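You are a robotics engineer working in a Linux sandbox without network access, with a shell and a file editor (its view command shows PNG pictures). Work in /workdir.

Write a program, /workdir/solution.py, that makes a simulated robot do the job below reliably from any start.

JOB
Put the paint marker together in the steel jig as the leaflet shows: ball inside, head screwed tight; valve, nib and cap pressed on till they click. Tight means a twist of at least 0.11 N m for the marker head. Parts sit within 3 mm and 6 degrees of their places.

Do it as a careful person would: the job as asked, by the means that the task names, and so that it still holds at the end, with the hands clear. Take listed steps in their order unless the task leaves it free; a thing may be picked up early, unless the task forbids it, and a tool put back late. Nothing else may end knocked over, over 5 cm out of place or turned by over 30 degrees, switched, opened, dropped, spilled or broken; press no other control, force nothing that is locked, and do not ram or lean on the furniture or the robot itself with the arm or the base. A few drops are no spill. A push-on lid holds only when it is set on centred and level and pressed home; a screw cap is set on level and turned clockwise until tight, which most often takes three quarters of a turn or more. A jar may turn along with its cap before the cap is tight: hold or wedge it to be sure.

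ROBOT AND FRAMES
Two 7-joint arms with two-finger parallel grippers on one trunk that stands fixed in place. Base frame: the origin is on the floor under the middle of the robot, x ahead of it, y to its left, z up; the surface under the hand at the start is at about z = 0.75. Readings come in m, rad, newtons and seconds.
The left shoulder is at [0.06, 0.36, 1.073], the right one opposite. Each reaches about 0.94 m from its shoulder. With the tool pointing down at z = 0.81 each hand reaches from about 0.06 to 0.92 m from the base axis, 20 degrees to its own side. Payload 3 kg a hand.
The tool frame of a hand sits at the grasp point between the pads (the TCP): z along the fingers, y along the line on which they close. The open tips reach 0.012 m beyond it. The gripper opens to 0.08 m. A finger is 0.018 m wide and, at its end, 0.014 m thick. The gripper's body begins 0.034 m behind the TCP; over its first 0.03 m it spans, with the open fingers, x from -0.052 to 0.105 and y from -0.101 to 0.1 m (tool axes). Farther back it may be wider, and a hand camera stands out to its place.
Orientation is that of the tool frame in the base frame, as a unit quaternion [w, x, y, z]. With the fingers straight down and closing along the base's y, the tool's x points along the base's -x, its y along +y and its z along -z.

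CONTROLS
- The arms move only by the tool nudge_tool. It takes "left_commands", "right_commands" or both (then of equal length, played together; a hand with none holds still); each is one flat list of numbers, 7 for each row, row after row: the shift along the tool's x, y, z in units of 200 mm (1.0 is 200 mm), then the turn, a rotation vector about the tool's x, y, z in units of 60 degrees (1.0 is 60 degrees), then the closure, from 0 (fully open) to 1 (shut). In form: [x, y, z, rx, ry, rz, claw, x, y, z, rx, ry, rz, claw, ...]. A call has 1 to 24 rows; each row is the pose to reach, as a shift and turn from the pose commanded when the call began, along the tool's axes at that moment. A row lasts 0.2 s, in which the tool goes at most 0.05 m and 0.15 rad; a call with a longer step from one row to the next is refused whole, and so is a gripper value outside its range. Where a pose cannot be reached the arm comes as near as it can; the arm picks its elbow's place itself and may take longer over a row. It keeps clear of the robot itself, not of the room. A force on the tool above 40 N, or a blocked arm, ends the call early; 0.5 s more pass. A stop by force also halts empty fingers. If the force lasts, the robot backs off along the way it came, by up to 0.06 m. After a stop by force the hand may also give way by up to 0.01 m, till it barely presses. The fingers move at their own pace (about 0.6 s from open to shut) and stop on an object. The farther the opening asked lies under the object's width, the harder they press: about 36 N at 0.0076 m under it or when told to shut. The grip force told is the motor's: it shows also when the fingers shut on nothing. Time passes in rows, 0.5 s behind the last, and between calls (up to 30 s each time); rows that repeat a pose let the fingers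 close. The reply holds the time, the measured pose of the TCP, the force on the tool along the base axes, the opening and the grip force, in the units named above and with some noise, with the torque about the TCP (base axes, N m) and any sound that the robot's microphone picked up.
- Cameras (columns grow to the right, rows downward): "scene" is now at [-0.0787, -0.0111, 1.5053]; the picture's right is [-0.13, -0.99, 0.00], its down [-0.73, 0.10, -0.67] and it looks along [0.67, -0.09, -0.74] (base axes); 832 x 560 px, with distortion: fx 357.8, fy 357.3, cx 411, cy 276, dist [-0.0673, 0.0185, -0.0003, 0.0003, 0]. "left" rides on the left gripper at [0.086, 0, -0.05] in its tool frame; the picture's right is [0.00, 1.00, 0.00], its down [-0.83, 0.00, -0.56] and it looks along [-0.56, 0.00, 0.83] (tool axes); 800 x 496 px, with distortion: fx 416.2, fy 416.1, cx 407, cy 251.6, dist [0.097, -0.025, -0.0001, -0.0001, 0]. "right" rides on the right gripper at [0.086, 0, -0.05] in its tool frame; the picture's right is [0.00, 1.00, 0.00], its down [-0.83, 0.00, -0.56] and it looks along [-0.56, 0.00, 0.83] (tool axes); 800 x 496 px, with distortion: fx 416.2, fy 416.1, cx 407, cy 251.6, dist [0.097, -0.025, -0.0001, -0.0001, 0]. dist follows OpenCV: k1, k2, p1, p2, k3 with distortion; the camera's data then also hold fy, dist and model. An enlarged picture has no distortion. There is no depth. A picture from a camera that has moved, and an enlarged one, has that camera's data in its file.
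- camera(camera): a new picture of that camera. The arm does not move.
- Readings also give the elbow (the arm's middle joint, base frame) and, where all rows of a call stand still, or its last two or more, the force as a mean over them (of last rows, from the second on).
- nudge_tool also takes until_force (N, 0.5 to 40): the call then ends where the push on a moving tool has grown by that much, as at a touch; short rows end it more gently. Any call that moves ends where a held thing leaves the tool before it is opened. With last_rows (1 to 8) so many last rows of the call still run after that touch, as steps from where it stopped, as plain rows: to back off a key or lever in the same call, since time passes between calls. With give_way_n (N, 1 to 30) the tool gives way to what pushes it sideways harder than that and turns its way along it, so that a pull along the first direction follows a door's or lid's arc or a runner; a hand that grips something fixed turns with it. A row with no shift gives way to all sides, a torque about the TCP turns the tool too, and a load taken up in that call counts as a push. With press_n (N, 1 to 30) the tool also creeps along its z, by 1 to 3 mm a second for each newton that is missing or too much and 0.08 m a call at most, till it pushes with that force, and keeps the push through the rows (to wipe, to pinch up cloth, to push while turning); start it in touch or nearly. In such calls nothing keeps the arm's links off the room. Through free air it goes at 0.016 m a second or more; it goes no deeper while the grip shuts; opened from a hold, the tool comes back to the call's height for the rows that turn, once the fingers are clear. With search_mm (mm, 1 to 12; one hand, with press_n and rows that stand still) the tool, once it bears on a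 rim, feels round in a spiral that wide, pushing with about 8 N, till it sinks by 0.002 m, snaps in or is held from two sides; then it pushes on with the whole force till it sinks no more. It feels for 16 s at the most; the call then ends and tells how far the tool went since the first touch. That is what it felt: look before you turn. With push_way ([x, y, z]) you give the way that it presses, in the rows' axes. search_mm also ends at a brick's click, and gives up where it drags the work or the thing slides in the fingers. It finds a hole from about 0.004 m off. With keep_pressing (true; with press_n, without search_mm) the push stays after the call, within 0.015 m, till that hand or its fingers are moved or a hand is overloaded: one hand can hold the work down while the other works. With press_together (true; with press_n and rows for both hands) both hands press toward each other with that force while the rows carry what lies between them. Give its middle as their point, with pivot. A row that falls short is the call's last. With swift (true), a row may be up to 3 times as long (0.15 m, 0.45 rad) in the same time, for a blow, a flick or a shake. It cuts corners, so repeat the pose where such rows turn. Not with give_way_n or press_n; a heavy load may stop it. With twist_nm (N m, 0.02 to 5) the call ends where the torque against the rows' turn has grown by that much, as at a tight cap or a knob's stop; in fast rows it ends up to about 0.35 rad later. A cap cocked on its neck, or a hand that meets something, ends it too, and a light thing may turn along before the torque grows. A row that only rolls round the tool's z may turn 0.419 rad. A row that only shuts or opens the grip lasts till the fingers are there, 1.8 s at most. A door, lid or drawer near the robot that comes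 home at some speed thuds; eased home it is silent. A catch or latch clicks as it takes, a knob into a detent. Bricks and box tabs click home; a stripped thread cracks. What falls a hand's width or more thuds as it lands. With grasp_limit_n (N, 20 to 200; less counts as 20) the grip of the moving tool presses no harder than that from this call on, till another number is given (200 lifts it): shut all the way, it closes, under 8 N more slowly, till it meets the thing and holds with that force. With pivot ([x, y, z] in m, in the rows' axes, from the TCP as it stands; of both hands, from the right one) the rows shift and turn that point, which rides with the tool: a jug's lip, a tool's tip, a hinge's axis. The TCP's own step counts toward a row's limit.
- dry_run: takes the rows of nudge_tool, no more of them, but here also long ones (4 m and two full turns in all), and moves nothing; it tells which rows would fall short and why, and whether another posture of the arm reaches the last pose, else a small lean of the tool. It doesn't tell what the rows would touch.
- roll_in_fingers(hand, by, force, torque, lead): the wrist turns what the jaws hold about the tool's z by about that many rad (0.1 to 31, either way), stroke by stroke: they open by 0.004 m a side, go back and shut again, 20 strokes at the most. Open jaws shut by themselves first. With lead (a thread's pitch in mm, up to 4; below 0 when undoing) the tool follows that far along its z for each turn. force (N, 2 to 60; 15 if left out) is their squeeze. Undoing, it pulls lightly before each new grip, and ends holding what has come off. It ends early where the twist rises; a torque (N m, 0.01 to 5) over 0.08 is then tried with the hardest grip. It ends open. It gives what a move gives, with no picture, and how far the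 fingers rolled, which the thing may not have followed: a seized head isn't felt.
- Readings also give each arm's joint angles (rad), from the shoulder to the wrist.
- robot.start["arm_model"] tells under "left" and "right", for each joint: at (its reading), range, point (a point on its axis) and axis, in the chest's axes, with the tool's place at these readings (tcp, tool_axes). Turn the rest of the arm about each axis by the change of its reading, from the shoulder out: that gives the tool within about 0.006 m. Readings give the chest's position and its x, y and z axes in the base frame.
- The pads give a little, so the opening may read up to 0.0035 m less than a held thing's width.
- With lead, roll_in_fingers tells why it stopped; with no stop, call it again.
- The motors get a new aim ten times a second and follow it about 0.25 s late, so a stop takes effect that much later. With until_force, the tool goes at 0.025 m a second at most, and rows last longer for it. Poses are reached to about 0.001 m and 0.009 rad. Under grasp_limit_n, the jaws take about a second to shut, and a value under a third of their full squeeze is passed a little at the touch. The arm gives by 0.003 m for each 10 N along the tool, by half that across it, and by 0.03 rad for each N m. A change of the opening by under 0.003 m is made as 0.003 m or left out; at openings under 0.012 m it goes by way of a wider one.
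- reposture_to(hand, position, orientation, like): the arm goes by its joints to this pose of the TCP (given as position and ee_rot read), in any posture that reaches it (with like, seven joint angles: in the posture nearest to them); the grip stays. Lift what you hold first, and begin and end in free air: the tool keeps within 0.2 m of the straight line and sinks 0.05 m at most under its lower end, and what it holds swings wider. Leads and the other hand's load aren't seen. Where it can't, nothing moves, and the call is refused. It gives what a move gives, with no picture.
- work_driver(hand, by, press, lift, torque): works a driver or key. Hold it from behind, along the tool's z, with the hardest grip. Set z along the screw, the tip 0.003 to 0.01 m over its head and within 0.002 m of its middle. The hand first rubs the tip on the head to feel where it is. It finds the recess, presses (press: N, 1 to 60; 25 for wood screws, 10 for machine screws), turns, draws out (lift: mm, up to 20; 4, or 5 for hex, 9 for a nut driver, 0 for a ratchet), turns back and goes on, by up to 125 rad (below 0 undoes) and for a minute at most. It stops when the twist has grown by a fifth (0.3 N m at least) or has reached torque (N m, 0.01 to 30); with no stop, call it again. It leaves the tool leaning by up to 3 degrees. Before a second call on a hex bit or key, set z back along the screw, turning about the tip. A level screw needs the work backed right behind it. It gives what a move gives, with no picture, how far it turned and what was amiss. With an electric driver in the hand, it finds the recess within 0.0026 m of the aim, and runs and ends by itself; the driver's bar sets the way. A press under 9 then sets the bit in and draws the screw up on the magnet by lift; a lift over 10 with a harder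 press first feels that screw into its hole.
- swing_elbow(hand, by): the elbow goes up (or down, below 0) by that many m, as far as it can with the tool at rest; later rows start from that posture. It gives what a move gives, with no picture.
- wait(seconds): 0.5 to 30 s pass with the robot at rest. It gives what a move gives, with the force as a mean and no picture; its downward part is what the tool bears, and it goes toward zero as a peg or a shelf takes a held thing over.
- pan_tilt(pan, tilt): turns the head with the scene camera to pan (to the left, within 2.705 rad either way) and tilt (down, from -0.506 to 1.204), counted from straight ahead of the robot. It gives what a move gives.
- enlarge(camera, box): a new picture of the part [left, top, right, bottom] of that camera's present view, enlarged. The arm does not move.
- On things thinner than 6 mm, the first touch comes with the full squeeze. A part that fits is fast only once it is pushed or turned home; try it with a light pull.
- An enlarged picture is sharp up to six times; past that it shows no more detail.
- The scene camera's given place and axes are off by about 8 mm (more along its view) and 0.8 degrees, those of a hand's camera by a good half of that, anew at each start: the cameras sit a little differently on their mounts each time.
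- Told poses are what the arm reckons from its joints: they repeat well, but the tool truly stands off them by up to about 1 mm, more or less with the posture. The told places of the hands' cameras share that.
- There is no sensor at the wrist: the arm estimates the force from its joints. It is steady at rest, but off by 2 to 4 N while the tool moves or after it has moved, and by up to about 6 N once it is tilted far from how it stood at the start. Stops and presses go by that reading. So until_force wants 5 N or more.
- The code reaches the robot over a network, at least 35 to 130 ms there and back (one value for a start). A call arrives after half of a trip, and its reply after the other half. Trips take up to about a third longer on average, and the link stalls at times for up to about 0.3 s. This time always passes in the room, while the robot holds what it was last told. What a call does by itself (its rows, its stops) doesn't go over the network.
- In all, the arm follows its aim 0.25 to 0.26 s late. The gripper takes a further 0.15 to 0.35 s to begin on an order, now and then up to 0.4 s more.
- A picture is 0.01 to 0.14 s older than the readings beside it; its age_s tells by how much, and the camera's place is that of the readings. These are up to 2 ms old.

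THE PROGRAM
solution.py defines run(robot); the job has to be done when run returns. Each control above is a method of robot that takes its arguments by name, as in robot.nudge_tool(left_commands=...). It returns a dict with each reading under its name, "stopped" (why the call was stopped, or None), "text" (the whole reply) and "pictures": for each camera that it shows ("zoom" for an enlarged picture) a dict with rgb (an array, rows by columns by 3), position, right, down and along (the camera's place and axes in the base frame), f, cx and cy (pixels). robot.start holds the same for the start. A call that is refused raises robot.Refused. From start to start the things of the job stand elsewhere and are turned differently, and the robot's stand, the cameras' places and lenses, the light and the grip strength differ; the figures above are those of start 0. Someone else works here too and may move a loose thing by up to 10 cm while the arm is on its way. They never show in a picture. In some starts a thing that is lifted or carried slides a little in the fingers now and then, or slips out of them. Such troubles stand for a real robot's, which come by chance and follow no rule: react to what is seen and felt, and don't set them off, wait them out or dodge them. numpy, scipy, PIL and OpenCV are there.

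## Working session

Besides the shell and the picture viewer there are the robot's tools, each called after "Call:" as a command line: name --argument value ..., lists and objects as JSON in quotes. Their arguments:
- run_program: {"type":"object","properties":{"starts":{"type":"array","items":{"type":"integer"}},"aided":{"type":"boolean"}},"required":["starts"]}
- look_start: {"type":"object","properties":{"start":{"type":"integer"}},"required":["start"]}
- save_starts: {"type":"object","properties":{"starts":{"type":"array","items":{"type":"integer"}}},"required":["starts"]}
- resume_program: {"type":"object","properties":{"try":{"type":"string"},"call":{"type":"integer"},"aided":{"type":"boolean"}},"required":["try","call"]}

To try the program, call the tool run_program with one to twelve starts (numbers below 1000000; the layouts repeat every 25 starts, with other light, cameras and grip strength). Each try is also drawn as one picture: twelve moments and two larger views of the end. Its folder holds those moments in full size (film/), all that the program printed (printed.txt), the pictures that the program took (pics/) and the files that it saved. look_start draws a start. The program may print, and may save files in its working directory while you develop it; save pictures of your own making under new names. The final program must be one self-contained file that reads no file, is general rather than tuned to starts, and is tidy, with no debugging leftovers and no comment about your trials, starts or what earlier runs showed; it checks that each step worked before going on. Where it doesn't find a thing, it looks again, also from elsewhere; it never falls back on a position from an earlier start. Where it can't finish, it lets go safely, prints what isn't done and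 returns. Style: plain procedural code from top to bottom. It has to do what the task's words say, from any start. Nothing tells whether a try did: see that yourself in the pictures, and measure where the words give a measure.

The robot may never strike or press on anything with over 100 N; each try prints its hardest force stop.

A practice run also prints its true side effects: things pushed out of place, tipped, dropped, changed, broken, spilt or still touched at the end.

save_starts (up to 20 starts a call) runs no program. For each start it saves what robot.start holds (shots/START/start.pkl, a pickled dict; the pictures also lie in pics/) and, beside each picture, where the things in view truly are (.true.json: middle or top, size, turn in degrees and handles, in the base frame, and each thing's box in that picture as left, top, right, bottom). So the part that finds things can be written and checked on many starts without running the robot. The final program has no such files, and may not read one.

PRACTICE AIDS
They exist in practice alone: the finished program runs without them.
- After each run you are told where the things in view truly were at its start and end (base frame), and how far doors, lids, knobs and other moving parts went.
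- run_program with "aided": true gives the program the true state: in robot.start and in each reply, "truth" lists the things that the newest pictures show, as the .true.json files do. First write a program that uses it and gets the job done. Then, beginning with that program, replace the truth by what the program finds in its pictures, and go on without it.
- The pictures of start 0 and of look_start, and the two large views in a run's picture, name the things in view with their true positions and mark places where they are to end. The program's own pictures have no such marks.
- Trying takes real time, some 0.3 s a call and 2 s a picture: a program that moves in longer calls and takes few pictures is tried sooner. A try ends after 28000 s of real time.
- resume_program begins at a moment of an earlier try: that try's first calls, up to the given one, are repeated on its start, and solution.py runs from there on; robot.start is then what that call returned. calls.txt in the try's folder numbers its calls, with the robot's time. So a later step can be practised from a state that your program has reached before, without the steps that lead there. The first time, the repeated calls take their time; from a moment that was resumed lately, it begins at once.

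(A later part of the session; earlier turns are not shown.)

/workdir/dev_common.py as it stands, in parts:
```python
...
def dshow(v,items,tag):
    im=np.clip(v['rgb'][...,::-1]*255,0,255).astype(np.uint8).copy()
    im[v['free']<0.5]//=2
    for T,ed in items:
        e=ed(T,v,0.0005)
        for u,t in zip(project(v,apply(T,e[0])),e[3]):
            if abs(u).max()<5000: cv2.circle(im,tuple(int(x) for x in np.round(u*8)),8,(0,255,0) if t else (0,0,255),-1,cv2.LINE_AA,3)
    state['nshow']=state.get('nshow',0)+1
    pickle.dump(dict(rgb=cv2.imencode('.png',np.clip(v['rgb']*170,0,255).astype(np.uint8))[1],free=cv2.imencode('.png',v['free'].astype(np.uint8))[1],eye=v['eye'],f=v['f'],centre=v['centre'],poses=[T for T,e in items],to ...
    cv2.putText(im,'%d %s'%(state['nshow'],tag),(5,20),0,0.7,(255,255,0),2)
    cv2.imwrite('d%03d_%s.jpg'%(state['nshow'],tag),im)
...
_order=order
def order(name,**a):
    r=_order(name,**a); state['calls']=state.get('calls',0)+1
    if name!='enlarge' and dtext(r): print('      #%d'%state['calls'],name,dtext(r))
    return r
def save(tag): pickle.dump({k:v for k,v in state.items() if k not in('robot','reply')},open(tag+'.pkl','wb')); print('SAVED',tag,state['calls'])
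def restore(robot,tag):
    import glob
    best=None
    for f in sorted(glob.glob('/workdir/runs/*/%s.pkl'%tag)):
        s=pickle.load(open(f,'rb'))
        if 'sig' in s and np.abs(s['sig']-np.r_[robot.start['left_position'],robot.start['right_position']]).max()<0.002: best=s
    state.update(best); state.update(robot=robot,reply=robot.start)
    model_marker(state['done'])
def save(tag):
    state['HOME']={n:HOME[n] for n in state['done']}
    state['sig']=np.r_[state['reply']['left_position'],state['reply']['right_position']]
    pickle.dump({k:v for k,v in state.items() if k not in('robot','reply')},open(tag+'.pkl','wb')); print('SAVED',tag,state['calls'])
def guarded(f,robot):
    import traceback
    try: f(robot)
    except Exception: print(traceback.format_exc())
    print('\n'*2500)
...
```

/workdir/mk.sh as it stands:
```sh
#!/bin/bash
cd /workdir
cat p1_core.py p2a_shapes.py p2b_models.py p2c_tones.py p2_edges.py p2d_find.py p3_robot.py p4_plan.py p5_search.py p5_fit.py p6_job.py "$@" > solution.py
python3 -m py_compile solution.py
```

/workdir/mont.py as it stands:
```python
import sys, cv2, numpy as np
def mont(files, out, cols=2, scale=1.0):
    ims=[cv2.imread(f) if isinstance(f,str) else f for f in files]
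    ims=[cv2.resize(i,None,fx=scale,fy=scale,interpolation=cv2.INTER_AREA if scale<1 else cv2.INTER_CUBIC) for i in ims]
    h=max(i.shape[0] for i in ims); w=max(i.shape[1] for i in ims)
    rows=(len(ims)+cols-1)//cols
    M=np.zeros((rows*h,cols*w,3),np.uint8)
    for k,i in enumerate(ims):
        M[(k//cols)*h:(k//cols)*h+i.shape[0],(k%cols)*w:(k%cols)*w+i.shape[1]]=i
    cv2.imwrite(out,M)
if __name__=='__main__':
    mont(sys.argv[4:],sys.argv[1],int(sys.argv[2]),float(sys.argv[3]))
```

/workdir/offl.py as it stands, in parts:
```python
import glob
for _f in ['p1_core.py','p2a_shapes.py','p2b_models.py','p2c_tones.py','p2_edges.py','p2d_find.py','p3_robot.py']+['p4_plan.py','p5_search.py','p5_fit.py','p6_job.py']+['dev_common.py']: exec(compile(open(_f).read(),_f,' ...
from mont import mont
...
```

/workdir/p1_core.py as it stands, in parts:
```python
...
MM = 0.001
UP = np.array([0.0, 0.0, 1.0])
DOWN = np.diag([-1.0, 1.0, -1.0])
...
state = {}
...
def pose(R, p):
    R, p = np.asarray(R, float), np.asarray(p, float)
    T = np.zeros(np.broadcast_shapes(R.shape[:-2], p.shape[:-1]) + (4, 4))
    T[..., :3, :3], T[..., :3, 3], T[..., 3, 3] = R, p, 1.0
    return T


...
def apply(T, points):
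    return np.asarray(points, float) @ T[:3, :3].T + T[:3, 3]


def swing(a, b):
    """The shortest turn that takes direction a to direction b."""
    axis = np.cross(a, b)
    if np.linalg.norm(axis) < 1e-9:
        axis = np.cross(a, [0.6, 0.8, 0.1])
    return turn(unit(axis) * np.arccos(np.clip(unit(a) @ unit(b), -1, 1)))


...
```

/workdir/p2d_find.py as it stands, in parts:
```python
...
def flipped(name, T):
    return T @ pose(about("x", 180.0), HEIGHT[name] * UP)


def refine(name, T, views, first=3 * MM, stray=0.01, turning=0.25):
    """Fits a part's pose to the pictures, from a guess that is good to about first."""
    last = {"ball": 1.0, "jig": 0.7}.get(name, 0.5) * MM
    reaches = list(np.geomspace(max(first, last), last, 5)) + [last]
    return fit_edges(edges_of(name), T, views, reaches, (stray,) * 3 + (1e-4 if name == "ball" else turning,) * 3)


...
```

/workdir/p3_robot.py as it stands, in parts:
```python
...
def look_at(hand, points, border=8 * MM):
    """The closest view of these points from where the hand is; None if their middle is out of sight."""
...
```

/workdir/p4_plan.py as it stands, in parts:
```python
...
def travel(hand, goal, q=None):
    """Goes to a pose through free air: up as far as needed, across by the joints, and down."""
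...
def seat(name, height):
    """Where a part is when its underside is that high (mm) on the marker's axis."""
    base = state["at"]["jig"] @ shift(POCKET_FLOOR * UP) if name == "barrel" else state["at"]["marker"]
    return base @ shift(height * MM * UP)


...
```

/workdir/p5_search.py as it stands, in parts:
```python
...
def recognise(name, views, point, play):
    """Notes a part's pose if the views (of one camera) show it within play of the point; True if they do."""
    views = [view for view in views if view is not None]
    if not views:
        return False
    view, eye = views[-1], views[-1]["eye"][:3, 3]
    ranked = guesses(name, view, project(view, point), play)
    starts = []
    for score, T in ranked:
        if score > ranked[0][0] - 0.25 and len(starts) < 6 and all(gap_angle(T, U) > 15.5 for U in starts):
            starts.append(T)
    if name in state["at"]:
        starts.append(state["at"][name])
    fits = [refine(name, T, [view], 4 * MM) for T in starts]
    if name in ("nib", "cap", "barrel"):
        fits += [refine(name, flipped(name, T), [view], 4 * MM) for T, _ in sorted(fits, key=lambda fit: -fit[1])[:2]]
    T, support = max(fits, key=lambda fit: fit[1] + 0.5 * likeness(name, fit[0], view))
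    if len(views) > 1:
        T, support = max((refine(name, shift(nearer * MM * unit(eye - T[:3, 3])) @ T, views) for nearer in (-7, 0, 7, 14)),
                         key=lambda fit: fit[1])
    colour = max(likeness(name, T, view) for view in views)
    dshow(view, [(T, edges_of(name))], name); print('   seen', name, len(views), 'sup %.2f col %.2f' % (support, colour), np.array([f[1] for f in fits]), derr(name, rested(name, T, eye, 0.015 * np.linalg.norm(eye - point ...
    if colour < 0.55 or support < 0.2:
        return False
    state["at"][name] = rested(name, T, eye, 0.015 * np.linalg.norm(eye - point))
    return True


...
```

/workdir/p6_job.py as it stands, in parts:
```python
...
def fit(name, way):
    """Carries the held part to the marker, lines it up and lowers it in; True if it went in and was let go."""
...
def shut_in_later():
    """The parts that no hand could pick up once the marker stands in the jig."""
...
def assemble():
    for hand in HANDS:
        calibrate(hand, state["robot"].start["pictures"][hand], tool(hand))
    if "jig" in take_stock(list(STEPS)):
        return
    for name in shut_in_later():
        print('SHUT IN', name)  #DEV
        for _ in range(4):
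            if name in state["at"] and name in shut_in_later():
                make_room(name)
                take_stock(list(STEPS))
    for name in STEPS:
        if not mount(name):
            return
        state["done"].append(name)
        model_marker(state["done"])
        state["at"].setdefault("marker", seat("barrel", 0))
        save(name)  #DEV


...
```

```bash
cd /workdir && grep -v '^$' runs/023_start5/printed.txt | cut -c1-220 | head -130
```

```text
   seen jig 1 sup 0.70 col 0.94 [0.7] [485.06  32.55 776.03] ax [-0. -0.  1.] err [-0.94 -0.45  0.03] tilt 0/0 gap -1.5
   seen barrel 1 sup 0.51 col 0.86 [0.51 0.35 0.17 0.36 0.1  0.34 0.43 0.44] [780.95 -73.2  807.6 ] ax [ 0. -0.  1.] err [-2.05 -0.2   0.6 ] tilt 0/0 gap -3.8
   seen cap 1 sup 0.64 col 0.97 [0.39 0.47 0.6  0.5  0.44 0.46 0.59 0.64] [642.57 101.08 769.25] ax [ 0.16  0.95 -0.27] err [-1.43 -0.92  0.25] tilt 105/105 gap -3.5
   seen valve 1 sup 0.72 col 0.88 [0.72] [717.22   7.4  771.03] ax [0. 0. 1.] err [-1.78 -0.6   0.03] tilt 0/0 gap -3.1
   seen ring 1 sup 0.97 col 0.79 [0.97 0.45 0.32 0.38 0.3  0.39] [652.46 -48.41 762.22] ax [-0.01  0.01  1.  ] err [-1.54 -0.41  0.22] tilt 0/0 gap -4.3
   seen nib 1 sup 0.81 col 0.95 [0.41 0.63 0.63 0.81 0.33 0.26 0.63 0.81] [ 726.57 -104.52  761.47] ax [-0.37  0.89  0.26] err [-2.43 -0.52 -0.53] tilt 75/75 gap -3.3
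   seen ball 1 sup 0.61 col 0.89 [0.61] [659.71 -13.25 764.5 ] ax [0. 0. 1.] err [-1.29 -0.25  0.5 ] tilt 0/0 gap -3.2
   seen head 1 sup 0.69 col 0.89 [0.69 0.56 0.69 0.09 0.12 0.1 ] [604.83 -51.32 773.76] ax [ 0.27 -0.96 -0.01] err [-0.17 -0.32 -0.24] tilt 90/90 gap 0.4
   board moved [-0.85 -0.5 ]
   seen jig 2 sup 0.65 col 0.92 [0.68 0.68] [485.37  33.   776.28] ax [0. 0. 1.] err [-0.63  0.    0.28] tilt 0/0 gap -1.8
   seen jig 1 sup 0.70 col 0.94 [0.7 0.7] [485.34  33.6  776.11] ax [-0. -0.  1.] err [-0.66  0.6   0.11] tilt 0/0 gap -1.7
   seen barrel 1 sup 0.50 col 0.86 [0.5  0.35 0.16 0.34 0.16 0.31 0.5  0.43 0.44] [781.21 -72.31 807.57] ax [-0.  0.  1.] err [-1.79  0.69  0.57] tilt 0/0 gap -3.2
   seen head 1 sup 0.57 col 0.87 [0.57 0.37 0.33 0.24 0.19 0.14 0.57] [603.4  -49.96 773.75] ax [ 0.27 -0.96 -0.01] err [-1.6   1.04 -0.25] tilt 90/90 gap -2.3
   seen cap 1 sup 0.65 col 0.97 [0.39 0.47 0.6  0.5  0.45 0.46 0.65 0.59 0.59] [642.97 102.15 769.21] ax [ 0.16  0.95 -0.27] err [-1.03  0.15  0.21] tilt 105/105 gap -3.0
   seen valve 1 sup 0.72 col 0.88 [0.72 0.72] [717.59   8.45 771.  ] ax [-0.  0.  1.] err [-1.41  0.45  0.  ] tilt 0/0 gap -1.6
   seen ring 1 sup 0.96 col 0.79 [0.96 0.47 0.39 0.29 0.43 0.3  0.96] [652.76 -47.26 762.21] ax [-0.01  0.01  1.  ] err [-1.24  0.74  0.21] tilt 0/0 gap -4.4
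   seen nib 1 sup 0.81 col 0.95 [0.41 0.61 0.61 0.8  0.31 0.31 0.81 0.61 0.61] [ 726.81 -103.3   761.52] ax [-0.37  0.89  0.26] err [-2.19  0.7  -0.48] tilt 74/75 gap -3.1
   seen ball 1 sup 0.65 col 0.89 [0.64 0.65] [659.98 -12.23 764.5 ] ax [0. 0. 1.] err [-1.02  0.77  0.5 ] tilt 0/0 gap -0.1
barrel choose right (58, 0, 0, 0) 1.02
   board moved [ 2.55 -0.55]
   seen barrel 2 sup 0.51 col 0.87 [0.51 0.11 0.15 0.31 0.19 0.17 0.51 0.86 0.86] [782.46 -75.14 796.41] ax [-0. -0. -1.] err [ -0.54  -2.14 -10.59] tilt 179/0 gap -13.7
   seen jig 1 sup 0.70 col 0.94 [0.7 0.7] [485.11  33.84 776.14] ax [-0. -0.  1.] err [-0.89  0.84  0.14] tilt 0/0 gap -1.9
   seen barrel 1 sup 0.51 col 0.85 [0.51 0.33 0.16 0.42 0.09 0.35 0.44 0.43 0.51] [781.04 -72.69 807.48] ax [ 0. -0.  1.] err [-1.96  0.31  0.48] tilt 0/0 gap -7.6
   seen head 1 sup 0.57 col 0.88 [0.57 0.37 0.32 0.24 0.18 0.26 0.51] [603.   -49.85 773.75] ax [ 0.27 -0.96 -0.01] err [-2.    1.15 -0.25] tilt 90/90 gap -2.6
   seen cap 1 sup 0.67 col 0.97 [0.37 0.46 0.61 0.51 0.44 0.44 0.67 0.6  0.59] [642.8  102.2  769.24] ax [ 0.16  0.95 -0.27] err [-1.2   0.2   0.24] tilt 105/105 gap -3.7
   seen valve 1 sup 0.72 col 0.88 [0.71 0.72] [717.17   8.39 771.  ] ax [-0.  0.  1.] err [-1.83  0.39  0.  ] tilt 0/0 gap -1.8
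   seen ring 1 sup 0.94 col 0.80 [0.94 0.3  0.45 0.34 0.43 0.3  0.94] [652.28 -47.23 762.2 ] ax [-0.01  0.01  1.  ] err [-1.72  0.77  0.2 ] tilt 0/0 gap -4.4
   seen nib 1 sup 0.79 col 0.94 [0.4  0.61 0.61 0.78 0.29 0.3  0.79 0.61 0.61] [ 726.24 -103.33  761.52] ax [-0.36  0.89  0.26] err [-2.76  0.67 -0.48] tilt 74/75 gap -3.3
   seen ball 1 sup 0.64 col 0.89 [0.64 0.64] [659.54 -12.18 764.5 ] ax [0. 0. 1.] err [-1.46  0.82  0.5 ] tilt 0/0 gap -2.9
barrel choose right (58, 0, 0, 90) 1.01
   board moved [-0.43  1.41]
   seen barrel 2 sup 0.45 col 0.82 [0.56 0.37 0.37 0.25 0.56 0.44 0.44] [783.18 -73.45 807.55] ax [-0.  0.  1.] err [ 0.18 -0.45  0.55] tilt 0/0 gap -1.2
   then (58, 0, 0, 90) 0.64
   gripped r [783.2 -73.7 828.9] F [ 0.7 -1.   2.4] w 45.5
   goal [783.18 -73.45 828.55] span 46.0
      #114 nudge_tool ['stopped in row 5 (right hand): the held thing left the tool; the commanded pose is now the measured one']
The barrel slipped out of the fingers.
   seen jig 1 sup 0.70 col 0.94 [0.7 0.7] [485.    33.15 776.07] ax [-0. -0.  1.] err [-1.    0.15  0.07] tilt 0/0 gap -1.8
   seen head 1 sup 0.57 col 0.88 [0.57 0.37 0.36 0.25 0.18 0.26 0.53] [603.   -50.61 773.74] ax [ 0.27 -0.96 -0.01] err [-2.    0.39 -0.26] tilt 90/90 gap -2.7
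   seen cap 1 sup 0.63 col 0.97 [0.4  0.46 0.6  0.51 0.45 0.45 0.63 0.59 0.58] [642.62 101.45 769.18] ax [ 0.16  0.95 -0.27] err [-1.38 -0.55  0.18] tilt 105/105 gap -3.1
   seen valve 1 sup 0.72 col 0.88 [0.72 0.72] [717.11   7.73 771.01] ax [-0.  0.  1.] err [-1.89 -0.27  0.01] tilt 0/0 gap -1.6
   seen ring 1 sup 0.95 col 0.79 [0.95 0.42 0.28 0.38 0.3  0.32 0.95] [652.27 -47.97 762.2 ] ax [-0.01  0.01  1.  ] err [-1.73  0.03  0.2 ] tilt 0/0 gap -4.4
   seen nib 1 sup 0.82 col 0.95 [0.5  0.37 0.82 0.63 0.38 0.31 0.82 0.63 0.63] [ 726.29 -104.11  761.51] ax [-0.37  0.89  0.26] err [-2.71 -0.11 -0.49] tilt 75/75 gap -2.8
   seen ball 1 sup 0.66 col 0.89 [0.66 0.66] [659.51 -12.86 764.5 ] ax [0. 0. 1.] err [-1.49  0.14  0.5 ] tilt 0/0 gap 0.6
   seen barrel 1 sup 0.50 col 0.86 [0.5  0.33 0.14 0.43 0.1  0.34 0.42 0.42] [780.53 -73.36 807.6 ] ax [ 0. -0.  1.] err [-2.47 -0.36  0.6 ] tilt 0/0 gap -3.7
barrel choose right (58, 0, 0, 0) 1.00
   board moved [ 1.19 -1.57]
   seen barrel 2 sup 0.54 col 0.87 [0.46 0.11 0.22 0.15 0.2  0.18 0.5  0.85 0.65] [782.74 -75.32 795.78] ax [ 0.  0. -1.] err [ -0.26  -2.32 -11.22] tilt 179/0 gap -14.3
   seen jig 1 sup 0.70 col 0.94 [0.7 0.7] [485.46  32.72 776.06] ax [-0. -0.  1.] err [-0.54 -0.28  0.06] tilt 0/0 gap -1.7
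   seen barrel 1 sup 0.59 col 0.79 [0.51 0.33 0.14 0.43 0.16 0.35 0.59 0.31 0.42] [776.85 -71.03 798.97] ax [-0.01  0.01 -1.  ] err [-6.15  1.97 -8.03] tilt 179/0 gap -18.4
   seen head 1 sup 0.55 col 0.88 [0.55 0.38 0.34 0.24 0.19 0.26 0.51] [603.55 -51.03 773.74] ax [ 0.27 -0.96 -0.  ] err [-1.45 -0.03 -0.26] tilt 90/90 gap -2.5
   seen cap 1 sup 0.66 col 0.97 [0.39 0.47 0.61 0.51 0.45 0.46 0.66 0.58 0.56] [643.04 101.13 769.21] ax [ 0.16  0.95 -0.27] err [-0.96 -0.87  0.21] tilt 105/105 gap -3.0
   seen valve 1 sup 0.72 col 0.88 [0.72 0.72] [717.65   7.42 771.02] ax [-0.  0.  1.] err [-1.35 -0.58  0.02] tilt 0/0 gap -1.3
   seen ring 1 sup 0.97 col 0.80 [0.97 0.48 0.31 0.37 0.31 0.36 0.97] [652.85 -48.35 762.21] ax [-0.01  0.01  1.  ] err [-1.15 -0.35  0.21] tilt 0/0 gap -4.2
   seen nib 1 sup 0.81 col 0.95 [0.63 0.43 0.63 0.81 0.33 0.24 0.81 0.63 0.63] [ 727.02 -104.53  761.49] ax [-0.37  0.89  0.26] err [-1.98 -0.53 -0.51] tilt 75/75 gap -2.7
   seen ball 1 sup 0.64 col 0.88 [0.62 0.64] [660.08 -13.27 764.5 ] ax [0. 0. 1.] err [-0.92 -0.27  0.5 ] tilt 0/0 gap 0.9
barrel choose_loose left (np.float64(9.8), 135, 0, 90) 3.50
   board moved [-2.45  0.21]
   seen barrel 2 sup 0.57 col 0.85 [0.47 0.59 0.47 0.13 0.59 0.04 0.4  0.38 0.37] [781.1  -73.29 807.5 ] ax [0. 0. 1.] err [-1.9  -0.29  0.5 ] tilt 0/0 gap -1.3
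   then (np.float64(39.5), -45, 0, 90) 0.83
   gripped l [779.  -72.2 813. ] F [-1.5 -1.5 -0.2] w 45.5
   goal [778.68 -72.21 812.7 ] span 46.0
   set down barrel [548.42 178.46 799.5 ] [0. 0. 1.] -29.1
      #191 nudge_tool ["stopped in row 9 (left hand): the force on the tool changed by as much as was asked; the commanded pose now lies on the row's line, as far along as the tool got"]
   down l [551.7 178.  806.4] F [0.2 1.9 0.3] w 45.5
   goal [550.78 178.29 805.  ]
   seen jig 1 sup 0.70 col 0.94 [0.7 0.7] [485.22  33.25 776.09] ax [0. 0. 1.] err [-0.78  0.25  0.09] tilt 0/0 gap -1.7
   seen barrel 1 sup 0.77 col 0.76 [0.43 0.29 0.3  0.38 0.46 0.77 0.63] [545.47 176.36 794.04] ax [ 0.  0. -1.] err [-237.53  249.36  -12.96] tilt 179/0 gap -13.3
   seen head 1 sup 0.56 col 0.88 [0.56 0.37 0.34 0.24 0.19 0.26 0.5 ] [603.31 -50.45 773.75] ax [ 0.27 -0.96 -0.01] err [-1.69  0.55 -0.25] tilt 90/90 gap -2.6
   seen cap 1 sup 0.64 col 0.97 [0.4  0.45 0.59 0.49 0.45 0.43 0.64 0.6  0.6 ] [642.93 101.66 769.21] ax [ 0.16  0.95 -0.27] err [-1.07 -0.34  0.21] tilt 105/105 gap -3.5
   seen valve 1 sup 0.71 col 0.88 [0.71 0.71] [717.49   7.9  771.01] ax [ 0. -0.  1.] err [-1.51 -0.1   0.01] tilt 0/0 gap -1.7
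   seen ring 1 sup 0.96 col 0.79 [0.96 0.47 0.38 0.29 0.31 0.33 0.95] [652.58 -47.78 762.22] ax [-0.01  0.01  1.  ] err [-1.42  0.22  0.22] tilt 0/0 gap -4.6
   seen nib 1 sup 0.83 col 0.94 [0.65 0.42 0.65 0.83 0.38 0.34 0.83 0.65 0.65] [ 726.64 -103.95  761.52] ax [-0.37  0.89  0.26] err [-2.36  0.05 -0.48] tilt 74/75 gap -2.4
   seen ball 1 sup 0.69 col 0.88 [0.69 0.69] [659.87 -12.71 764.5 ] ax [0. 0. 1.] err [-1.13  0.29  0.5 ] tilt 0/0 gap -0.6
barrel choose_loose left (np.float64(9.8), 135, 0, 90) 3.50
   board moved [-0.11 -0.48]
   seen barrel 2 sup 0.28 col 0.30 [0.52 0.43 0.25 0.35 0.44 0.07 0.43 0.44 0.39] [577.11 176.24 806.07] ax [0. 0. 1.] err [-205.89  249.24   -0.93] tilt 0/0 gap 6.5
   seen jig 1 sup 0.70 col 0.95 [0.7 0.7] [484.62  33.34 776.09] ax [-0. -0.  1.] err [-1.38  0.34  0.09] tilt 0/0 gap -1.6
   seen barrel 1 sup 0.87 col 0.78 [0.44 0.2  0.25 0.87 0.36 0.66] [544.91 176.68 792.07] ax [ 0.  0. -1.] err [-238.09  249.68  -14.93] tilt 179/0 gap -15.4
   seen head 1 sup 0.58 col 0.88 [0.58 0.38 0.32 0.25 0.19 0.26 0.57] [602.68 -50.2  773.75] ax [ 0.27 -0.96 -0.01] err [-2.32  0.8  -0.25] tilt 90/90 gap -2.6
   seen cap 1 sup 0.66 col 0.97 [0.39 0.45 0.59 0.48 0.45 0.45 0.66 0.58 0.59] [642.12 101.97 769.27] ax [ 0.16  0.95 -0.27] err [-1.88 -0.03  0.27] tilt 105/105 gap -4.3
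   seen valve 1 sup 0.72 col 0.88 [0.71 0.72] [716.64   8.3  771.01] ax [0. 0. 1.] err [-2.36  0.3   0.01] tilt 0/0 gap -2.2
   seen ring 1 sup 0.95 col 0.80 [0.95 0.47 0.32 0.35 0.32 0.31 0.95] [651.89 -47.5  762.19] ax [-0.01  0.01  1.  ] err [-2.11  0.5   0.19] tilt 0/0 gap -4.5
   seen nib 1 sup 0.81 col 0.94 [0.39 0.4  0.8  0.63 0.39 0.32 0.81 0.64 0.64] [ 725.89 -103.47  761.51] ax [-0.37  0.89  0.26] err [-3.11  0.53 -0.49] tilt 75/75 gap -3.4
   seen ball 1 sup 0.61 col 0.87 [0.61 0.61] [659.32 -12.38 764.5 ] ax [0. 0. 1.] err [-1.68  0.62  0.5 ] tilt 0/0 gap -3.3
barrel choose_loose left (np.float64(9.8), 135, 0, 90) 3.50
   board moved [ 0.47 -0.46]
   seen barrel 2 sup 0.35 col 0.21 [0.47 0.51 0.35 0.13 0.1  0.1  0.42 0.44 0.58] [585.9  181.25 804.73] ax [-0.01 -0.   -1.  ] err [-197.1   254.25   -2.27] tilt 179/0 gap 5.1
   seen jig 1 sup 0.70 col 0.95 [0.7 0.7] [484.97  33.02 776.13] ax [-0. -0.  1.] err [-1.03  0.02  0.13] tilt 0/0 gap -1.7
   seen barrel 1 sup 0.86 col 0.77 [0.43 0.28 0.29 0.38 0.86 0.37 0.63] [545.53 176.29 791.83] ax [ 0.  0. -1.] err [-237.47  249.29  -15.17] tilt 179/0 gap -15.6
   seen head 1 sup 0.58 col 0.88 [0.58 0.37 0.35 0.24 0.18 0.14 0.58] [602.9  -50.7  773.75] ax [ 0.27 -0.96 -0.01] err [-2.1   0.3  -0.25] tilt 90/90 gap -2.0
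   seen cap 1 sup 0.67 col 0.97 [0.36 0.45 0.59 0.49 0.44 0.44 0.67 0.61 0.6 ] [642.63 101.38 769.27] ax [ 0.17  0.95 -0.27] err [-1.37 -0.62  0.27] tilt 105/105 gap -3.9
   seen valve 1 sup 0.72 col 0.88 [0.72 0.72] [717.05   7.59 771.01] ax [0. 0. 1.] err [-1.95 -0.41  0.01] tilt 0/0 gap -1.7
   seen ring 1 sup 0.97 col 0.80 [0.97 0.49 0.28 0.39 0.38 0.31 0.96] [652.19 -48.11 762.2 ] ax [-0.01  0.01  1.  ] err [-1.81 -0.11  0.2 ] tilt 0/0 gap -4.5
   seen nib 1 sup 0.81 col 0.95 [0.44 0.41 0.62 0.81 0.26 0.31 0.81 0.63 0.63] [ 726.15 -104.28  761.51] ax [-0.37  0.89  0.26] err [-2.85 -0.28 -0.49] tilt 75/75 gap -2.7
   seen ball 1 sup 0.62 col 0.87 [0.62 0.62] [659.49 -12.97 764.5 ] ax [0. 0. 1.] err [-1.51  0.03  0.5 ] tilt 0/0 gap -3.4
barrel choose_loose left (np.float64(9.8), 135, 0, 90) 3.50
   board moved [ 0.02 -0.26]
   seen barrel 2 sup 0.29 col 0.28 [0.53 0.53 0.3  0.2  0.06 0.34 0.43 0.64 0.47] [577.49 175.91 807.62] ax [-0.02 -0.   -1.  ] err [-205.51  248.91    0.62] tilt 178/0 gap 7.9
   seen jig 1 sup 0.70 col 0.95 [0.7 0.7] [485.67  33.56 776.13] ax [-0. -0.  1.] err [-0.33  0.56  0.13] tilt 0/0 gap -1.9
   seen barrel 1 sup 0.82 col 0.77 [0.42 0.32 0.3  0.37 0.82 0.44 0.64] [546.07 176.83 791.94] ax [ 0.  0. -1.] err [-236.93  249.83  -15.06] tilt 179/0 gap -15.5
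   seen head 1 sup 0.56 col 0.88 [0.56 0.37 0.34 0.24 0.19 0.25 0.51] [603.76 -50.16 773.74] ax [ 0.27 -0.96 -0.01] err [-1.24  0.84 -0.26] tilt 90/90 gap -2.7
   seen cap 1 sup 0.68 col 0.97 [0.45 0.35 0.6  0.48 0.44 0.4  0.68 0.6  0.6 ] [643.39 101.99 769.26] ax [ 0.17  0.95 -0.27] err [-0.61 -0.01  0.26] tilt 105/105 gap -3.9
   seen valve 1 sup 0.71 col 0.88 [0.71 0.71] [717.91   8.22 771.01] ax [-0.  0.  1.] err [-1.09  0.22  0.01] tilt 0/0 gap -1.4
   seen ring 1 sup 0.96 col 0.79 [0.96 0.42 0.32 0.39 0.33 0.3  0.96] [653.08 -47.46 762.21] ax [-0.01  0.01  1.  ] err [-0.92  0.54  0.21] tilt 0/0 gap -4.5
   seen nib 1 sup 0.82 col 0.94 [0.43 0.42 0.61 0.81 0.26 0.32 0.82 0.62 0.62] [ 727.11 -103.62  761.52] ax [-0.37  0.89  0.26] err [-1.89  0.38 -0.48] tilt 74/75 gap -2.6
   seen ball 1 sup 0.63 col 0.88 [0.63 0.63] [660.17 -12.45 764.5 ] ax [0. 0. 1.] err [-0.83  0.55  0.5 ] tilt 0/0 gap 0.3
barrel choose_loose left (np.float64(9.8), 135, 0, 90) 3.50
   board moved [-0.29  0.14]
   seen barrel 2 sup 0.29 col 0.23 [0.49 0.54 0.31 0.31 0.11 0.08 0.42 0.6  0.6 ] [577.55 176.29 804.61] ax [-0.01 -0.   -1.  ] err [-205.45  249.29   -2.39] tilt 179/0 gap 5.0
Not done: barrel set in the jig, ball put in the barrel, valve pressed on, ring put on the valve, head screwed tight, nib pressed in, cap pressed on.
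```

```bash
cd /workdir && python3 - <<'E'
import re
s=open('p5_search.py').read()
s=s.replace('''    if name in ("nib", "cap", "barrel"):
        fits += [refine(name, flipped(name, T), [view], 4 * MM) for T, _ in sorted(fits, key=lambda fit: -fit[1])[:2]]
''','''    fits += [refine(name, flipped(name, T), [view], 4 * MM) for T, _ in sorted(fits, key=lambda fit: -fit[1])[:2]
             if name in ("nib", "cap") or (name == "barrel" and abs(T[2, 2]) < 0.5)]
''')
open('p5_search.py','w').write(s)
s=open('dev_common.py').read()
s=s.replace("r=_order(name,**a); state['calls']=state.get('calls',0)+1","r=_order(name,**a); state['calls']=state.get('calls',0)+1\n    for t in r.get('truth') or []: state.setdefault('truth',{})[t['name']]=dict(t,call=state['calls'])")
s=s.replace("board=state.get('board'))","board=state.get('board'),truth=state.get('truth'),call=state.get('calls'))")
open('dev_common.py','w').write(s)
s=open('p6_job.py').read()
s=s.replace('''        return
    for name in shut_in_later():''','''        return
    save('s0')  #DEV
    for name in shut_in_later():''')
open('p6_job.py','w').write(s)
E
grep -v '^$' runs/023_start22/printed.txt | grep -v 'seen .* 1 sup' | cut -c1-200 | head -150
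```

```text
   board moved [ 1.5  -0.08]
   seen jig 2 sup 0.60 col 0.93 [0.61 0.61 0.61] [602.97  -2.76 776.38] ax [-0.  0.  1.] err [-0.03 -0.76  0.38] tilt 0/0 gap -0.9
barrel choose_loose left (np.float64(9.8), 150, 0, 0) 3.40
   board moved [-1.73  1.89]
   seen barrel 2 sup 0.57 col 0.81 [0.48 0.18 0.34 0.33 0.23 0.62 0.34 0.49] [728.9    7.88 794.98] ax [-0.01  0.01 -1.  ] err [ -5.1    1.88 -12.02] tilt 179/0 gap -15.4
   then (np.float64(9.8), 150, 0, 0) 3.00
   gripped l [728.2   8.8 826.1] F [-1.3 -1.2  1. ] w 27.6
   goal [727.53   8.68 825.87] span 28.0
   set down barrel [648.13 229.32 773.  ] [ 0.5  -0.87  0.  ] -24.9
      #85 nudge_tool ["stopped in row 7 (left hand): the force on the tool changed by as much as was asked; the commanded pose now lies on the row's line, as far along as the tool got"]
   down l [632.8 256.4 780.2] F [-1.6 -0.4  0.5] w 27.6
   goal [632.57 256.25 774.37]
barrel choose left (58, -40, 0, 0) 2.19
   board moved [0.38 0.26]
   seen barrel 2 sup 0.56 col 0.95 [0.51 0.59 0.19 0.16 0.59 0.51 0.51] [642.41 239.73 773.33] ax [-0.5   0.87  0.  ] err [-91.59 233.73 -33.67] tilt 89/0 gap -0.9
   then (58, -40, 0, 0) 1.80
   gripped l [630.5 260.5 775.5] F [-1.9  0.1  0.1] w 27.6
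   goal [630.46 260.37 775.83] span 28.0
      sight left 0.52 0.68 base [ 0.31  0.39 -1.15] part [ 2.06 -0.16  0.06] 0.3
   watched True
      sight left 0.47 0.52 base [0.25 0.48 0.19] part [-0.13  0.03  0.1 ] 0.2
      sight right 0.76 0.40 base [-0.28  0.4   1.2 ] part [-0.8  -1.38 -0.49] 1.7
      fused [-1.13 -0.32  0.22] [ 0.4  -0.04 -0.01]
      sight left 0.50 0.51 base [ 0.57 -0.01 -0.37] part [ 0.77  0.34 -0.66] 0.3
      sight right 0.74 0.37 base [0.12 0.64 1.12] part [-0.43 -0.37 -0.67] 1.1
      fused [-0.56 -0.2   0.07] [ 0.42 -0.03 -0.  ]
         0.1 -0.1 26.8  F 0 0 0.0
         0.0 0.0 25.2  F 1 0 0.0
         0.2 -0.1 23.0  F 1 1 0.2
         0.0 0.0 21.1  F 1 1 0.0
         0.0 -0.1 18.9  F 0 1 0.0
         0.1 0.1 16.9  F 0 1 0.7
         -0.1 0.2 14.8  F 1 1 0.3
         -0.2 0.3 12.6  F 0 0 1.3
         0.0 0.1 10.4  F 0 0 1.1
         0.0 0.1 9.0  F 1 -0 0.8
         0.0 0.3 6.9  F 1 1 0.7
         -0.1 -0.1 4.9  F 1 3 1.1
         -0.1 0.0 2.9  F 1 2 0.7
         0.1 -0.1 1.1  F 1 1 1.8
         -0.2 0.3 1.0  F 1 0 5.1
      shows barrel left 78 0.99
SAVED barrel 154
ball choose right (1, 0, 0, 0) 0.98
   board moved [-1.46 -0.92]
   seen ball 2 sup 0.57 col 0.85 [0.57 0.69] [479.13 130.61 764.5 ] ax [0. 0. 1.] err [ 0.13 -0.39  0.5 ] tilt 0/0 gap 0.2
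   then (1, 0, 0, 0) 0.98
   gripped r [479.1 130.5 771.9] F [ 0.   0.6 -1.1] w 11.5
   goal [479.13 130.61 771.5 ] span 13.0
      sight right 0.34 1.00 base [-1.1   1.78  0.7 ] part [0. 0. 0.] 0.0
   watched False
      sight right 0.37 1.00 base [-0.08 -0.17 -0.15] part [0. 0. 0.] 0.0
      sight right 0.39 1.00 base [0.15 0.22 0.06] part [0. 0. 0.] 0.0
         0.4 0.3 103.4  F 0 0 0.0
         0.0 0.2 101.2  F -0 -0 0.1
         0.0 -0.1 99.9  F 0 -1 -0.1
SAVED ball 212
valve choose right (14.8, 0, 0, 0) 1.39
   board moved [2.94 1.54]
   seen valve 2 sup 0.54 col 0.91 [0.73 0.73] [663.12  96.   771.03] ax [ 0. -0.  1.] err [-0.88 -0.    0.03] tilt 0/0 gap 0.1
   then (14.8, 0, 0, 0) 0.99
   gripped r [663.6  95.7 784.5] F [ 0.3  0.9 -0.3] w 10.9
   goal [663.12  96.   785.33] span 12.0
      sight right 0.33 0.68 base [0.34 0.26 0.14] part [ 0.54 -0.67 -0.49] 1.1
   watched True
      sight right 0.38 0.69 base [-0.15  0.08 -0.28] part [-0.01 -0.05  0.03] 0.1
      sight left 0.41 0.67 base [0.1  1.83 0.35] part [-1.08  1.09 -0.56] 1.3
      fused [-0.93  1.25 -0.78] [ 0.71 -1.3  -0.01]
      sight right 0.40 0.68 base [-0.45 -0.28 -0.09] part [ 0.69 -0.85  0.7 ] 1.6
      sight left 0.43 0.58 base [-1.35 -2.32 -2.48] part [-0.55  0.32  0.3 ] 1.5
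      fused [-0.5   0.37 -0.03] [ 0.61 -1.13  0.  ]
         -1.1 -0.2 102.7  F 0 0 0.0
         0.2 -0.1 100.5  F -1 -0 0.7
         0.3 -0.0 98.3  F -1 0 -0.2
         0.2 -0.0 96.5  F -1 1 0.8
         -0.9 0.1 94.5  F 0 -0 1.2
         0.4 -0.0 92.4  F -1 0 1.3
         0.1 0.2 90.0  F -0 0 1.3
         0.0 0.1 88.7  F 0 0 1.7
         -0.2 -0.1 88.3  F 1 0 4.3
         -0.7 -0.6 88.2  F 2 1 8.6
         -1.3 -0.6 88.2  F 2 0 11.9
         -1.3 -0.6 88.1  F 2 0 13.3
         -1.7 -0.7 88.1  F 2 0 16.6
         -1.9 -1.0 88.0  F 1 1 20.2
      #283 nudge_tool ['heard: snap']
         -1.9 -1.0 87.1  F 2 2 22.6
      shows valve right 172 0.87
SAVED valve 290
ring choose left (1, 0, 0, 0) 1.27
   board moved [ 0.32 -0.52]
   seen ring 2 sup 0.92 col 0.89 [0.98 0.49 0.48 0.37 0.34 0.3  0.98] [748.17 113.89 762.18] ax [ 0.01 -0.01  1.  ] err [ 0.17 -0.11  0.18] tilt 0/0 gap -1.3
   then (1, 0, 0, 0) 0.90
   gripped l [747.9 114.  771.3] F [-0.1 -0.4  0.3] w 19.6
   goal [748.23 113.79 771.63] span 21.0
      sight left 0.53 0.71 base [ 0.56 -0.19  0.22] part [-0.91  0.12  0.19] 1.6
   watched True
      sight left 0.45 0.76 base [-0.19  0.01  0.03] part [-0.26  0.06 -0.15] 0.3
      sight right 0.52 0.59 base [0.95 1.32 0.52] part [0.41 0.72 0.42] 0.2
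      fused [ 0.96 -0.27  0.85] [ 0.39 -0.09  0.  ]
      sight left 0.48 0.74 base [0.29 0.14 0.37] part [-0.8   0.25 -0.73] 0.5
      sight right 0.55 0.65 base [1.25 1.67 0.72] part [0.63 0.91 0.55] 0.3
      fused [ 1.34 -0.38  1.16] [ 0.52 -0.14  0.  ]
         0.2 0.0 115.9  F 0 0 0.0
         0.1 0.0 113.9  F -0 0 -0.1
         0.0 -0.0 111.9  F 0 -0 0.3
         0.2 -0.0 110.2  F 0 -1 0.4
         -0.9 0.2 108.2  F 0 -1 0.6
         0.1 0.0 106.1  F -1 -1 0.4
         0.1 0.2 103.7  F 0 -2 0.5
         0.2 0.3 102.4  F 0 -1 0.9
         -0.1 0.5 101.5  F 1 -1 4.5
         -0.3 0.4 101.4  F 1 -1 6.2
      shows ring left 75 0.99
SAVED ring 354
head choose right (7, -60, 0, 0) 1.79
   board moved [-1.64  0.87]
   seen head 2 sup 0.47 col 0.91 [0.53 0.52 0.53 0.07 0.07 0.09 0.53] [425.62  21.41 765.87] ax [-0.02  1.   -0.02] err [ 0.62  0.41 -0.13] tilt 91/90 gap -0.8
   then (7, -60, 0, 0) 1.39
   gripped r [425.8  20.  768.9] F [ 2.1  0.8 -0.4] w 30.8
   goal [425.65  20.03 769.15] span 31.4
      sight right 0.48 0.60 base [0.5  0.18 0.25] part [-0.41  0.47  0.34] 1.8
   watched True
      sight right 0.56 0.65 base [-0.91  0.32 -0.46] part [ 0.52 -0.57 -0.35] 0.1
      sight left 0.47 0.50 base [-1.59  0.28 -0.2 ] part [-0.21  0.24 -0.09] 0.5
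      fused [-0.18  0.14  0.01] [ 0.15 -0.07  0.  ]
      sight right 0.58 0.48 base [-0.08 -0.16  0.02] part [ 0.49 -0.12  0.01] 0.4
      sight left 0.49 0.47 base [-1.13  0.48 -0.32] part [-0.73  0.34  0.02] 0.6
      fused [-0.61  0.41  0.21] [-0.24  0.17  0.  ]
         0.0 0.5 113.0  F 0 0 0.0
         0.1 0.5 110.9  F 0 1 0.0
         -0.1 0.3 108.6  F 1 1 0.8
         -0.2 -0.7 107.3  F 0 1 1.2
         -0.1 0.4 105.2  F 0 0 1.0
         1.0 0.2 103.2  F -0 1 0.5
         -0.1 -0.6 100.6  F -0 0 0.0
         0.1 0.2 98.6  F 0 0 -0.5
         -0.1 0.3 96.7  F 1 0 0.2
         0.0 -0.8 94.7  F 1 -0 -0.8
         -0.1 0.2 92.9  F 1 -0 0.2
         -0.2 0.2 92.8  F 1 -0 4.1
         -0.3 0.1 92.7  F 2 0 8.8
      shows head right 42 0.98
   above 0.39 [ 0.   -1.02 -1.36]
      #432 roll_in_fingers ['fingers rolled: 13.998', 'strokes: 6']
   rolled l [603.1  -2.3 880.7] F [0.2 1.7 0.6] w 48.6
      #433 roll_in_fingers ['fingers rolled: 4.904', 'strokes: 5', 'stopped: the twist at the wrist rose to the torque asked for']
   rolled l [602.4  -2.8 880.3] F [-0.5  0.5  0.5] w 48.6
      #434 roll_in_fingers ['fingers rolled: 0.035', 'strokes: 2', 'stopped: the twist at the wrist rose to the torque asked for']
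   rolled l [602.1  -2.6 880.7] F [-0.1  0.   1.8] w 47.6
```

```bash
cd /workdir && cat > dg.py <<'E'
import sys,glob,re
# digest of runs: dg.py 024 [starts]
for d in sorted(glob.glob('runs/%s_start*'%sys.argv[1]),key=lambda d:int(d.split('start')[1])):
    if len(sys.argv)>2 and d.split('start')[1] not in sys.argv[2:]: continue
    L=[l.rstrip() for l in open(d+'/printed.txt') if l.strip()]
    out=[]
    for i,l in enumerate(L):
        m=re.match(r'\s+seen (\w+) (\d) sup ([\d.]+) col (-?[\d.]+).*err \[(.*?)\] tilt (\d+)/(\d+)',l)
        if m:
            e=[float(x) for x in m[5].split()]; ok=float(m[4])>=0.55 and float(m[3])>=0.2
            big=max(map(abs,e))>(2.2 if m[2]=='2' else 7); t=abs(int(m[6])-int(m[7]))>8 and m[1] not in('ball',) and not(m[1]=='ring' and abs(180-int(m[6])-int(m[7]))<9)
            if ok and (big or t): out.append('!%s%s(%s %s/%s)'%(m[1],m[2],','.join('%.0f'%x for x in e),m[6],m[7]))
            elif not ok and m[2]=='2': out.append('lost:%s(%s,%s)'%(m[1],m[3],m[4]))
        elif re.match(r'\w+ choose',l): w=l.split(); out.append('|'+w[0]+('~' if 'loose' in w[1] else '')+w[2][0].upper())
        elif 'SAVED' in l: out.append('ok@'+l.split()[-1])
        elif 'heard' in l: out.append('<'+re.search(r"heard: ([^']*)",l)[1]+'>')
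        elif 'watched False' in l and not any(o.startswith('|ball') for o in out[-3:]): out.append('unwatched')
        elif re.search('JAM|NOT TAKEN|slipped|SHUT|Not done|Error|put together|refused|NOTE',l): out.append(l.strip()[:60])
        elif 'set down' in l: out.append('down')
        elif l.strip().startswith('press'): out.append('p') if out[-1]!='p' else 0
        elif 'stopped' in l and not re.search('as was asked|twist at the wrist',l): out.append('STOP['+l.split('stopped')[1][:70]+']')
        elif 'shows' in l and float(l.split()[-1])<0.7: out.append('shows%s/%s'%tuple(l.split()[-2:]))
    o2=[]
    for o in out:
        if not(o.startswith('!') and sum(x[:6]==o[:6] for x in o2[-4:])): o2.append(o)
    print(d.split('_')[1],'L%d:'%(int(d.split('start')[1])%25),' '.join(o2)[:900])
E
python3 dg.py 023
cat > ex8.py <<'E'
def main(robot):
    restore(robot,'ball')
    T=seat('marker',0)
    for hand,h in (('right',0.25),('right',0.22)):
        mount_=state['camera'][hand]['mount']
        R=swing(DOWN@mount_[:3,2],-T[:3,2])@DOWN
        eye=apply(T,h*UP)
        print(travel(hand,pose(R,eye-R@mount_[:3,3])))
        v=look_at(hand,apply(T,[[0.012,0.012,0.099],[-0.012,-0.012,0.099]]),0.003)
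        dshow(v,[],'neck')
def run(robot): guarded(main,robot)
E
./mk.sh dev_common.py ex8.py; sed -n 205,216p runs/023_start22/calls.txt | cut -c1-120
```

```text
start0 L0: |barrel~R !barrel2(2,12,0 90/90) down |barrelL ok@164 |ballR <thud> ok@215 |valveR unwatched down !valve1(-424,-92,0 75/76) |valveL <snap> ok@338 |ringL ok@401 |headL ok@483 |nibL <snap> ok@550 |capR unwatched down !cap1(-373,28,-8 90/89) |capL !cap2(-373,29,-8 89/89) <snap> ok@664 The marker is put together.
start5 L5: |barrelR !barrel2(-1,-2,-11 179/0) |barrelR STOP[ in row 5 (right hand): the held thing left the tool; the commanded po] The barrel slipped out of the fingers. |barrelR !barrel2(-0,-2,-11 179/0) |barrel~L down |barrel~L lost:barrel(0.28,0.30) !barrel1(-238,250,-15 179/0) |barrel~L lost:barrel(0.35,0.21) |barrel~L lost:barrel(0.29,0.28) !barrel1(-237,250,-15 179/0) |barrel~L lost:barrel(0.29,0.23) Not done: barrel set in the jig, ball put in the barrel, val
start13 L13: |barrelL !barrel2(-0,1,-11 179/0) Not done: barrel set in the jig, ball put in the barrel, val
start22 L22: !barrel1(-8,0,-4 179/0) |barrel~L down |barrelL ok@154 |ballR ok@212 |valveR <snap> ok@290 |ringL ok@354 |headR ok@436 |nibL <snap> ok@496 |capR |capL <snap> ok@585 The marker is put together.
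205 264.3 s nudge_tool
206 265.3 s nudge_tool
207 266.2 s nudge_tool
208 267.4 s nudge_tool
209 268.5 s nudge_tool
210 269.4 s nudge_tool
211 272.0 s nudge_tool
212 273.5 s nudge_tool
213 275.1 s reposture_to
214 277.4 s reposture_to
215 279.0 s reposture_to
216 281.1 s reposture_to
```

Call:
resume_program --try "023_start22" --call 212

```text
start 22: the program ran to its end; ended at 280 s after 6 calls; force stops 0; side effects: none; picture: runs/024_start22/film.png
truly, at the start (base frame, m): steel jig middle [0.603, -0.002, 0.776], turned 179.0 degrees; marker barrel middle [0.734, 0.006, 0.807], turned -32.0 degrees; mixing ball middle [0.479, 0.131, 0.764], turned -133.0 degrees; yellow flow ring middle [0.748, 0.114, 0.762], turned -96.0 degrees; marker valve middle [0.664, 0.096, 0.771], turned 1.0 degrees; marker head middle [0.425, 0.021, 0.766], turned -178.0 degrees; marker nib middle [0.715, 0.06, 0.765], turned -21.0 degrees; marker cap middle [0.524, 0.123, 0.772], turned 146.0 degrees; purple tape roll middle [0.468, -0.211, 0.772], turned 0.0 degrees; paint marker leaflet middle [0.65, -0.348, 0.883], turned -180.0 degrees; paint marker board middle [0.63, 0.05, 0.761], turned -180.0 degrees
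truly, at the end (base frame, m): steel jig middle [0.603, -0.002, 0.776], turned 179.0 degrees; marker barrel middle [0.603, -0.002, 0.819], turned -1.0 degrees; mixing ball middle [0.603, -0.002, 0.78], turned -14.0 degrees; yellow flow ring middle [0.748, 0.114, 0.762], turned -96.0 degrees; marker valve middle [0.664, 0.096, 0.771], turned 1.0 degrees; marker head middle [0.425, 0.021, 0.766], turned -178.0 degrees; marker nib middle [0.717, 0.06, 0.765], turned -13.0 degrees; marker cap middle [0.523, 0.124, 0.773], turned 132.0 degrees; paint marker board middle [0.63, 0.05, 0.761], turned -180.0 degrees; purple tape roll middle [0.468, -0.211, 0.772], turned 0.0 degrees; paint marker leaflet middle [0.65, -0.348, 0.883], turned -180.0 degrees
```

```bash
cd /workdir && ls runs/024_start22 | head -20; grep -v '^$' runs/024_start22/printed.txt | head; python3 mont.py tmp/m.png 2 0.7 runs/024_start22/d*neck.jpg; grep -v '^$' runs/023_start0/printed.txt | grep -v 'seen .* 1 sup' | grep -B8 -A8 -m1 'valve choose' | cut -c1-200;  grep -v '^$' runs/023_start0/printed.txt | grep -A8 'watched False' | tail -22| cut -c1-200
```

```text
calls.txt
d055_neck.jpg
d056_neck.jpg
film
film.png
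pics
printed.txt
solution.py
v055_neck.pkl
v056_neck.pkl
True
True
   watched False
      sight right 0.44 1.00 base [0.07 0.03 0.15] part [0. 0. 0.] 0.0
      sight right 0.49 1.00 base [-0.32 -0.08  0.33] part [0. 0. 0.] 0.0
         -0.1 0.1 103.9  F 0 0 0.0
         -0.5 0.2 101.7  F 0 1 2.3
         0.3 -0.1 100.2  F 0 -0 2.1
      #213 nudge_tool ['heard: thud']
SAVED ball 215
valve choose right (14.8, 90, 5, 0) 4.46
   board moved [2.33 0.94]
   seen valve 2 sup 0.66 col 0.86 [0.72 0.22 0.27 0.72] [814.83 -15.31 761.2 ] ax [0.97 0.07 0.21] err [ 0.83 -0.31  0.2 ] tilt 77/76 gap -2.0
   then (14.8, 90, 5, 0) 4.37
   gripped r [823.6 -17.2 771.5] F [1.7 0.8 1.2] w 10.6
   goal [823.71 -16.96 771.77] span 12.0
   watched False
   set down valve [ 390.56 -109.77  761.24] [ 0.5  -0.87  0.  ] -26.8
      #261 nudge_tool ["stopped in row 7 (right hand): the force on the tool changed by as much as was asked; the commanded pose now lies on the row's line, as far along as the tool got"]
SAVED ball 215
   seen jig 1 sup 0.54 col 0.68 [0.5  0.25 0.07 0.11 0.54] [ 609.58 -125.25  776.19] ax [ 0. -0.  1.] err [ 0.58 -1.25  0.19] tilt 0/0 gap 0.4
--
   watched False
   set down valve [ 390.56 -109.77  761.24] [ 0.5  -0.87  0.  ] -26.8
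      #261 nudge_tool ["stopped in row 7 (right hand): the force on the tool changed by as much as was asked; the commanded pose now lies on the row's line, as far along as the tool got"]
   down r [ 396.6 -118.5  771. ] F [ 0.5  0.1 -0.1] w 10.6
   goal [ 396.51 -118.59  769.79]
   seen jig 1 sup 0.54 col 0.68 [0.5  0.24 0.08 0.09 0.07 0.07 0.54] [ 610.01 -125.04  776.16] ax [ 0. -0.  1.] err [ 1.01 -1.04  0.16] tilt 0/0 gap 0.5
   seen head 1 sup 0.56 col 0.86 [0.56 0.48 0.55 0.27 0.3  0.11 0.54] [636.13  27.37 773.51] ax [-0.57 -0.82  0.03] err [ 1.13 -1.63 -0.49] tilt 88/88 gap 1.7
   seen cap 1 sup 0.65 col 0.97 [0.44 0.65 0.47 0.41 0.48 0.65 0.65 0.46 0.46] [767.62 -59.54 772.19] ax [-1.    0.07  0.01] err [ 1.62 -1.54  0.19] tilt 89/89 gap -1.8
   seen valve 1 sup 0.64 col 0.88 [0.64 0.31] [ 390.09 -107.    761.15] ax [ 0.49 -0.83  0.25] err [-423.91  -92.      0.15] tilt 75/76 gap 0.7
--
   watched False
   set down cap [389.3  -28.87 764.34] [-0.5  -0.87  0.  ] -27.6
      #589 nudge_tool ["stopped in row 8 (right hand): the force on the tool changed by as much as was asked; the commanded pose now lies on the row's line, as far along as the tool got"]
   down r [388.8 -32.2 773.8] F [ 2.1  0.  -0.9] w 27.7
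   goal [388.43 -31.82 772.66]
   seen jig 1 sup 0.54 col 0.71 [0.54 0.08 0.54] [ 610.4  -124.85  776.16] ax [0. 0. 1.] err [ 1.4  -0.85  0.16] tilt 0/0 gap 0.4
   seen cap 1 sup 0.79 col 0.98 [0.78 0.6  0.45 0.55 0.41 0.43 0.79 0.61 0.62] [393.38 -29.85 764.43] ax [-0.49 -0.87 -0.  ] err [-372.62   28.15   -7.57] tilt 90/89 gap -1.9
cap choose left (16, -40, -2.5, 0) 1.66
   board moved [-3.07 -0.66]
```

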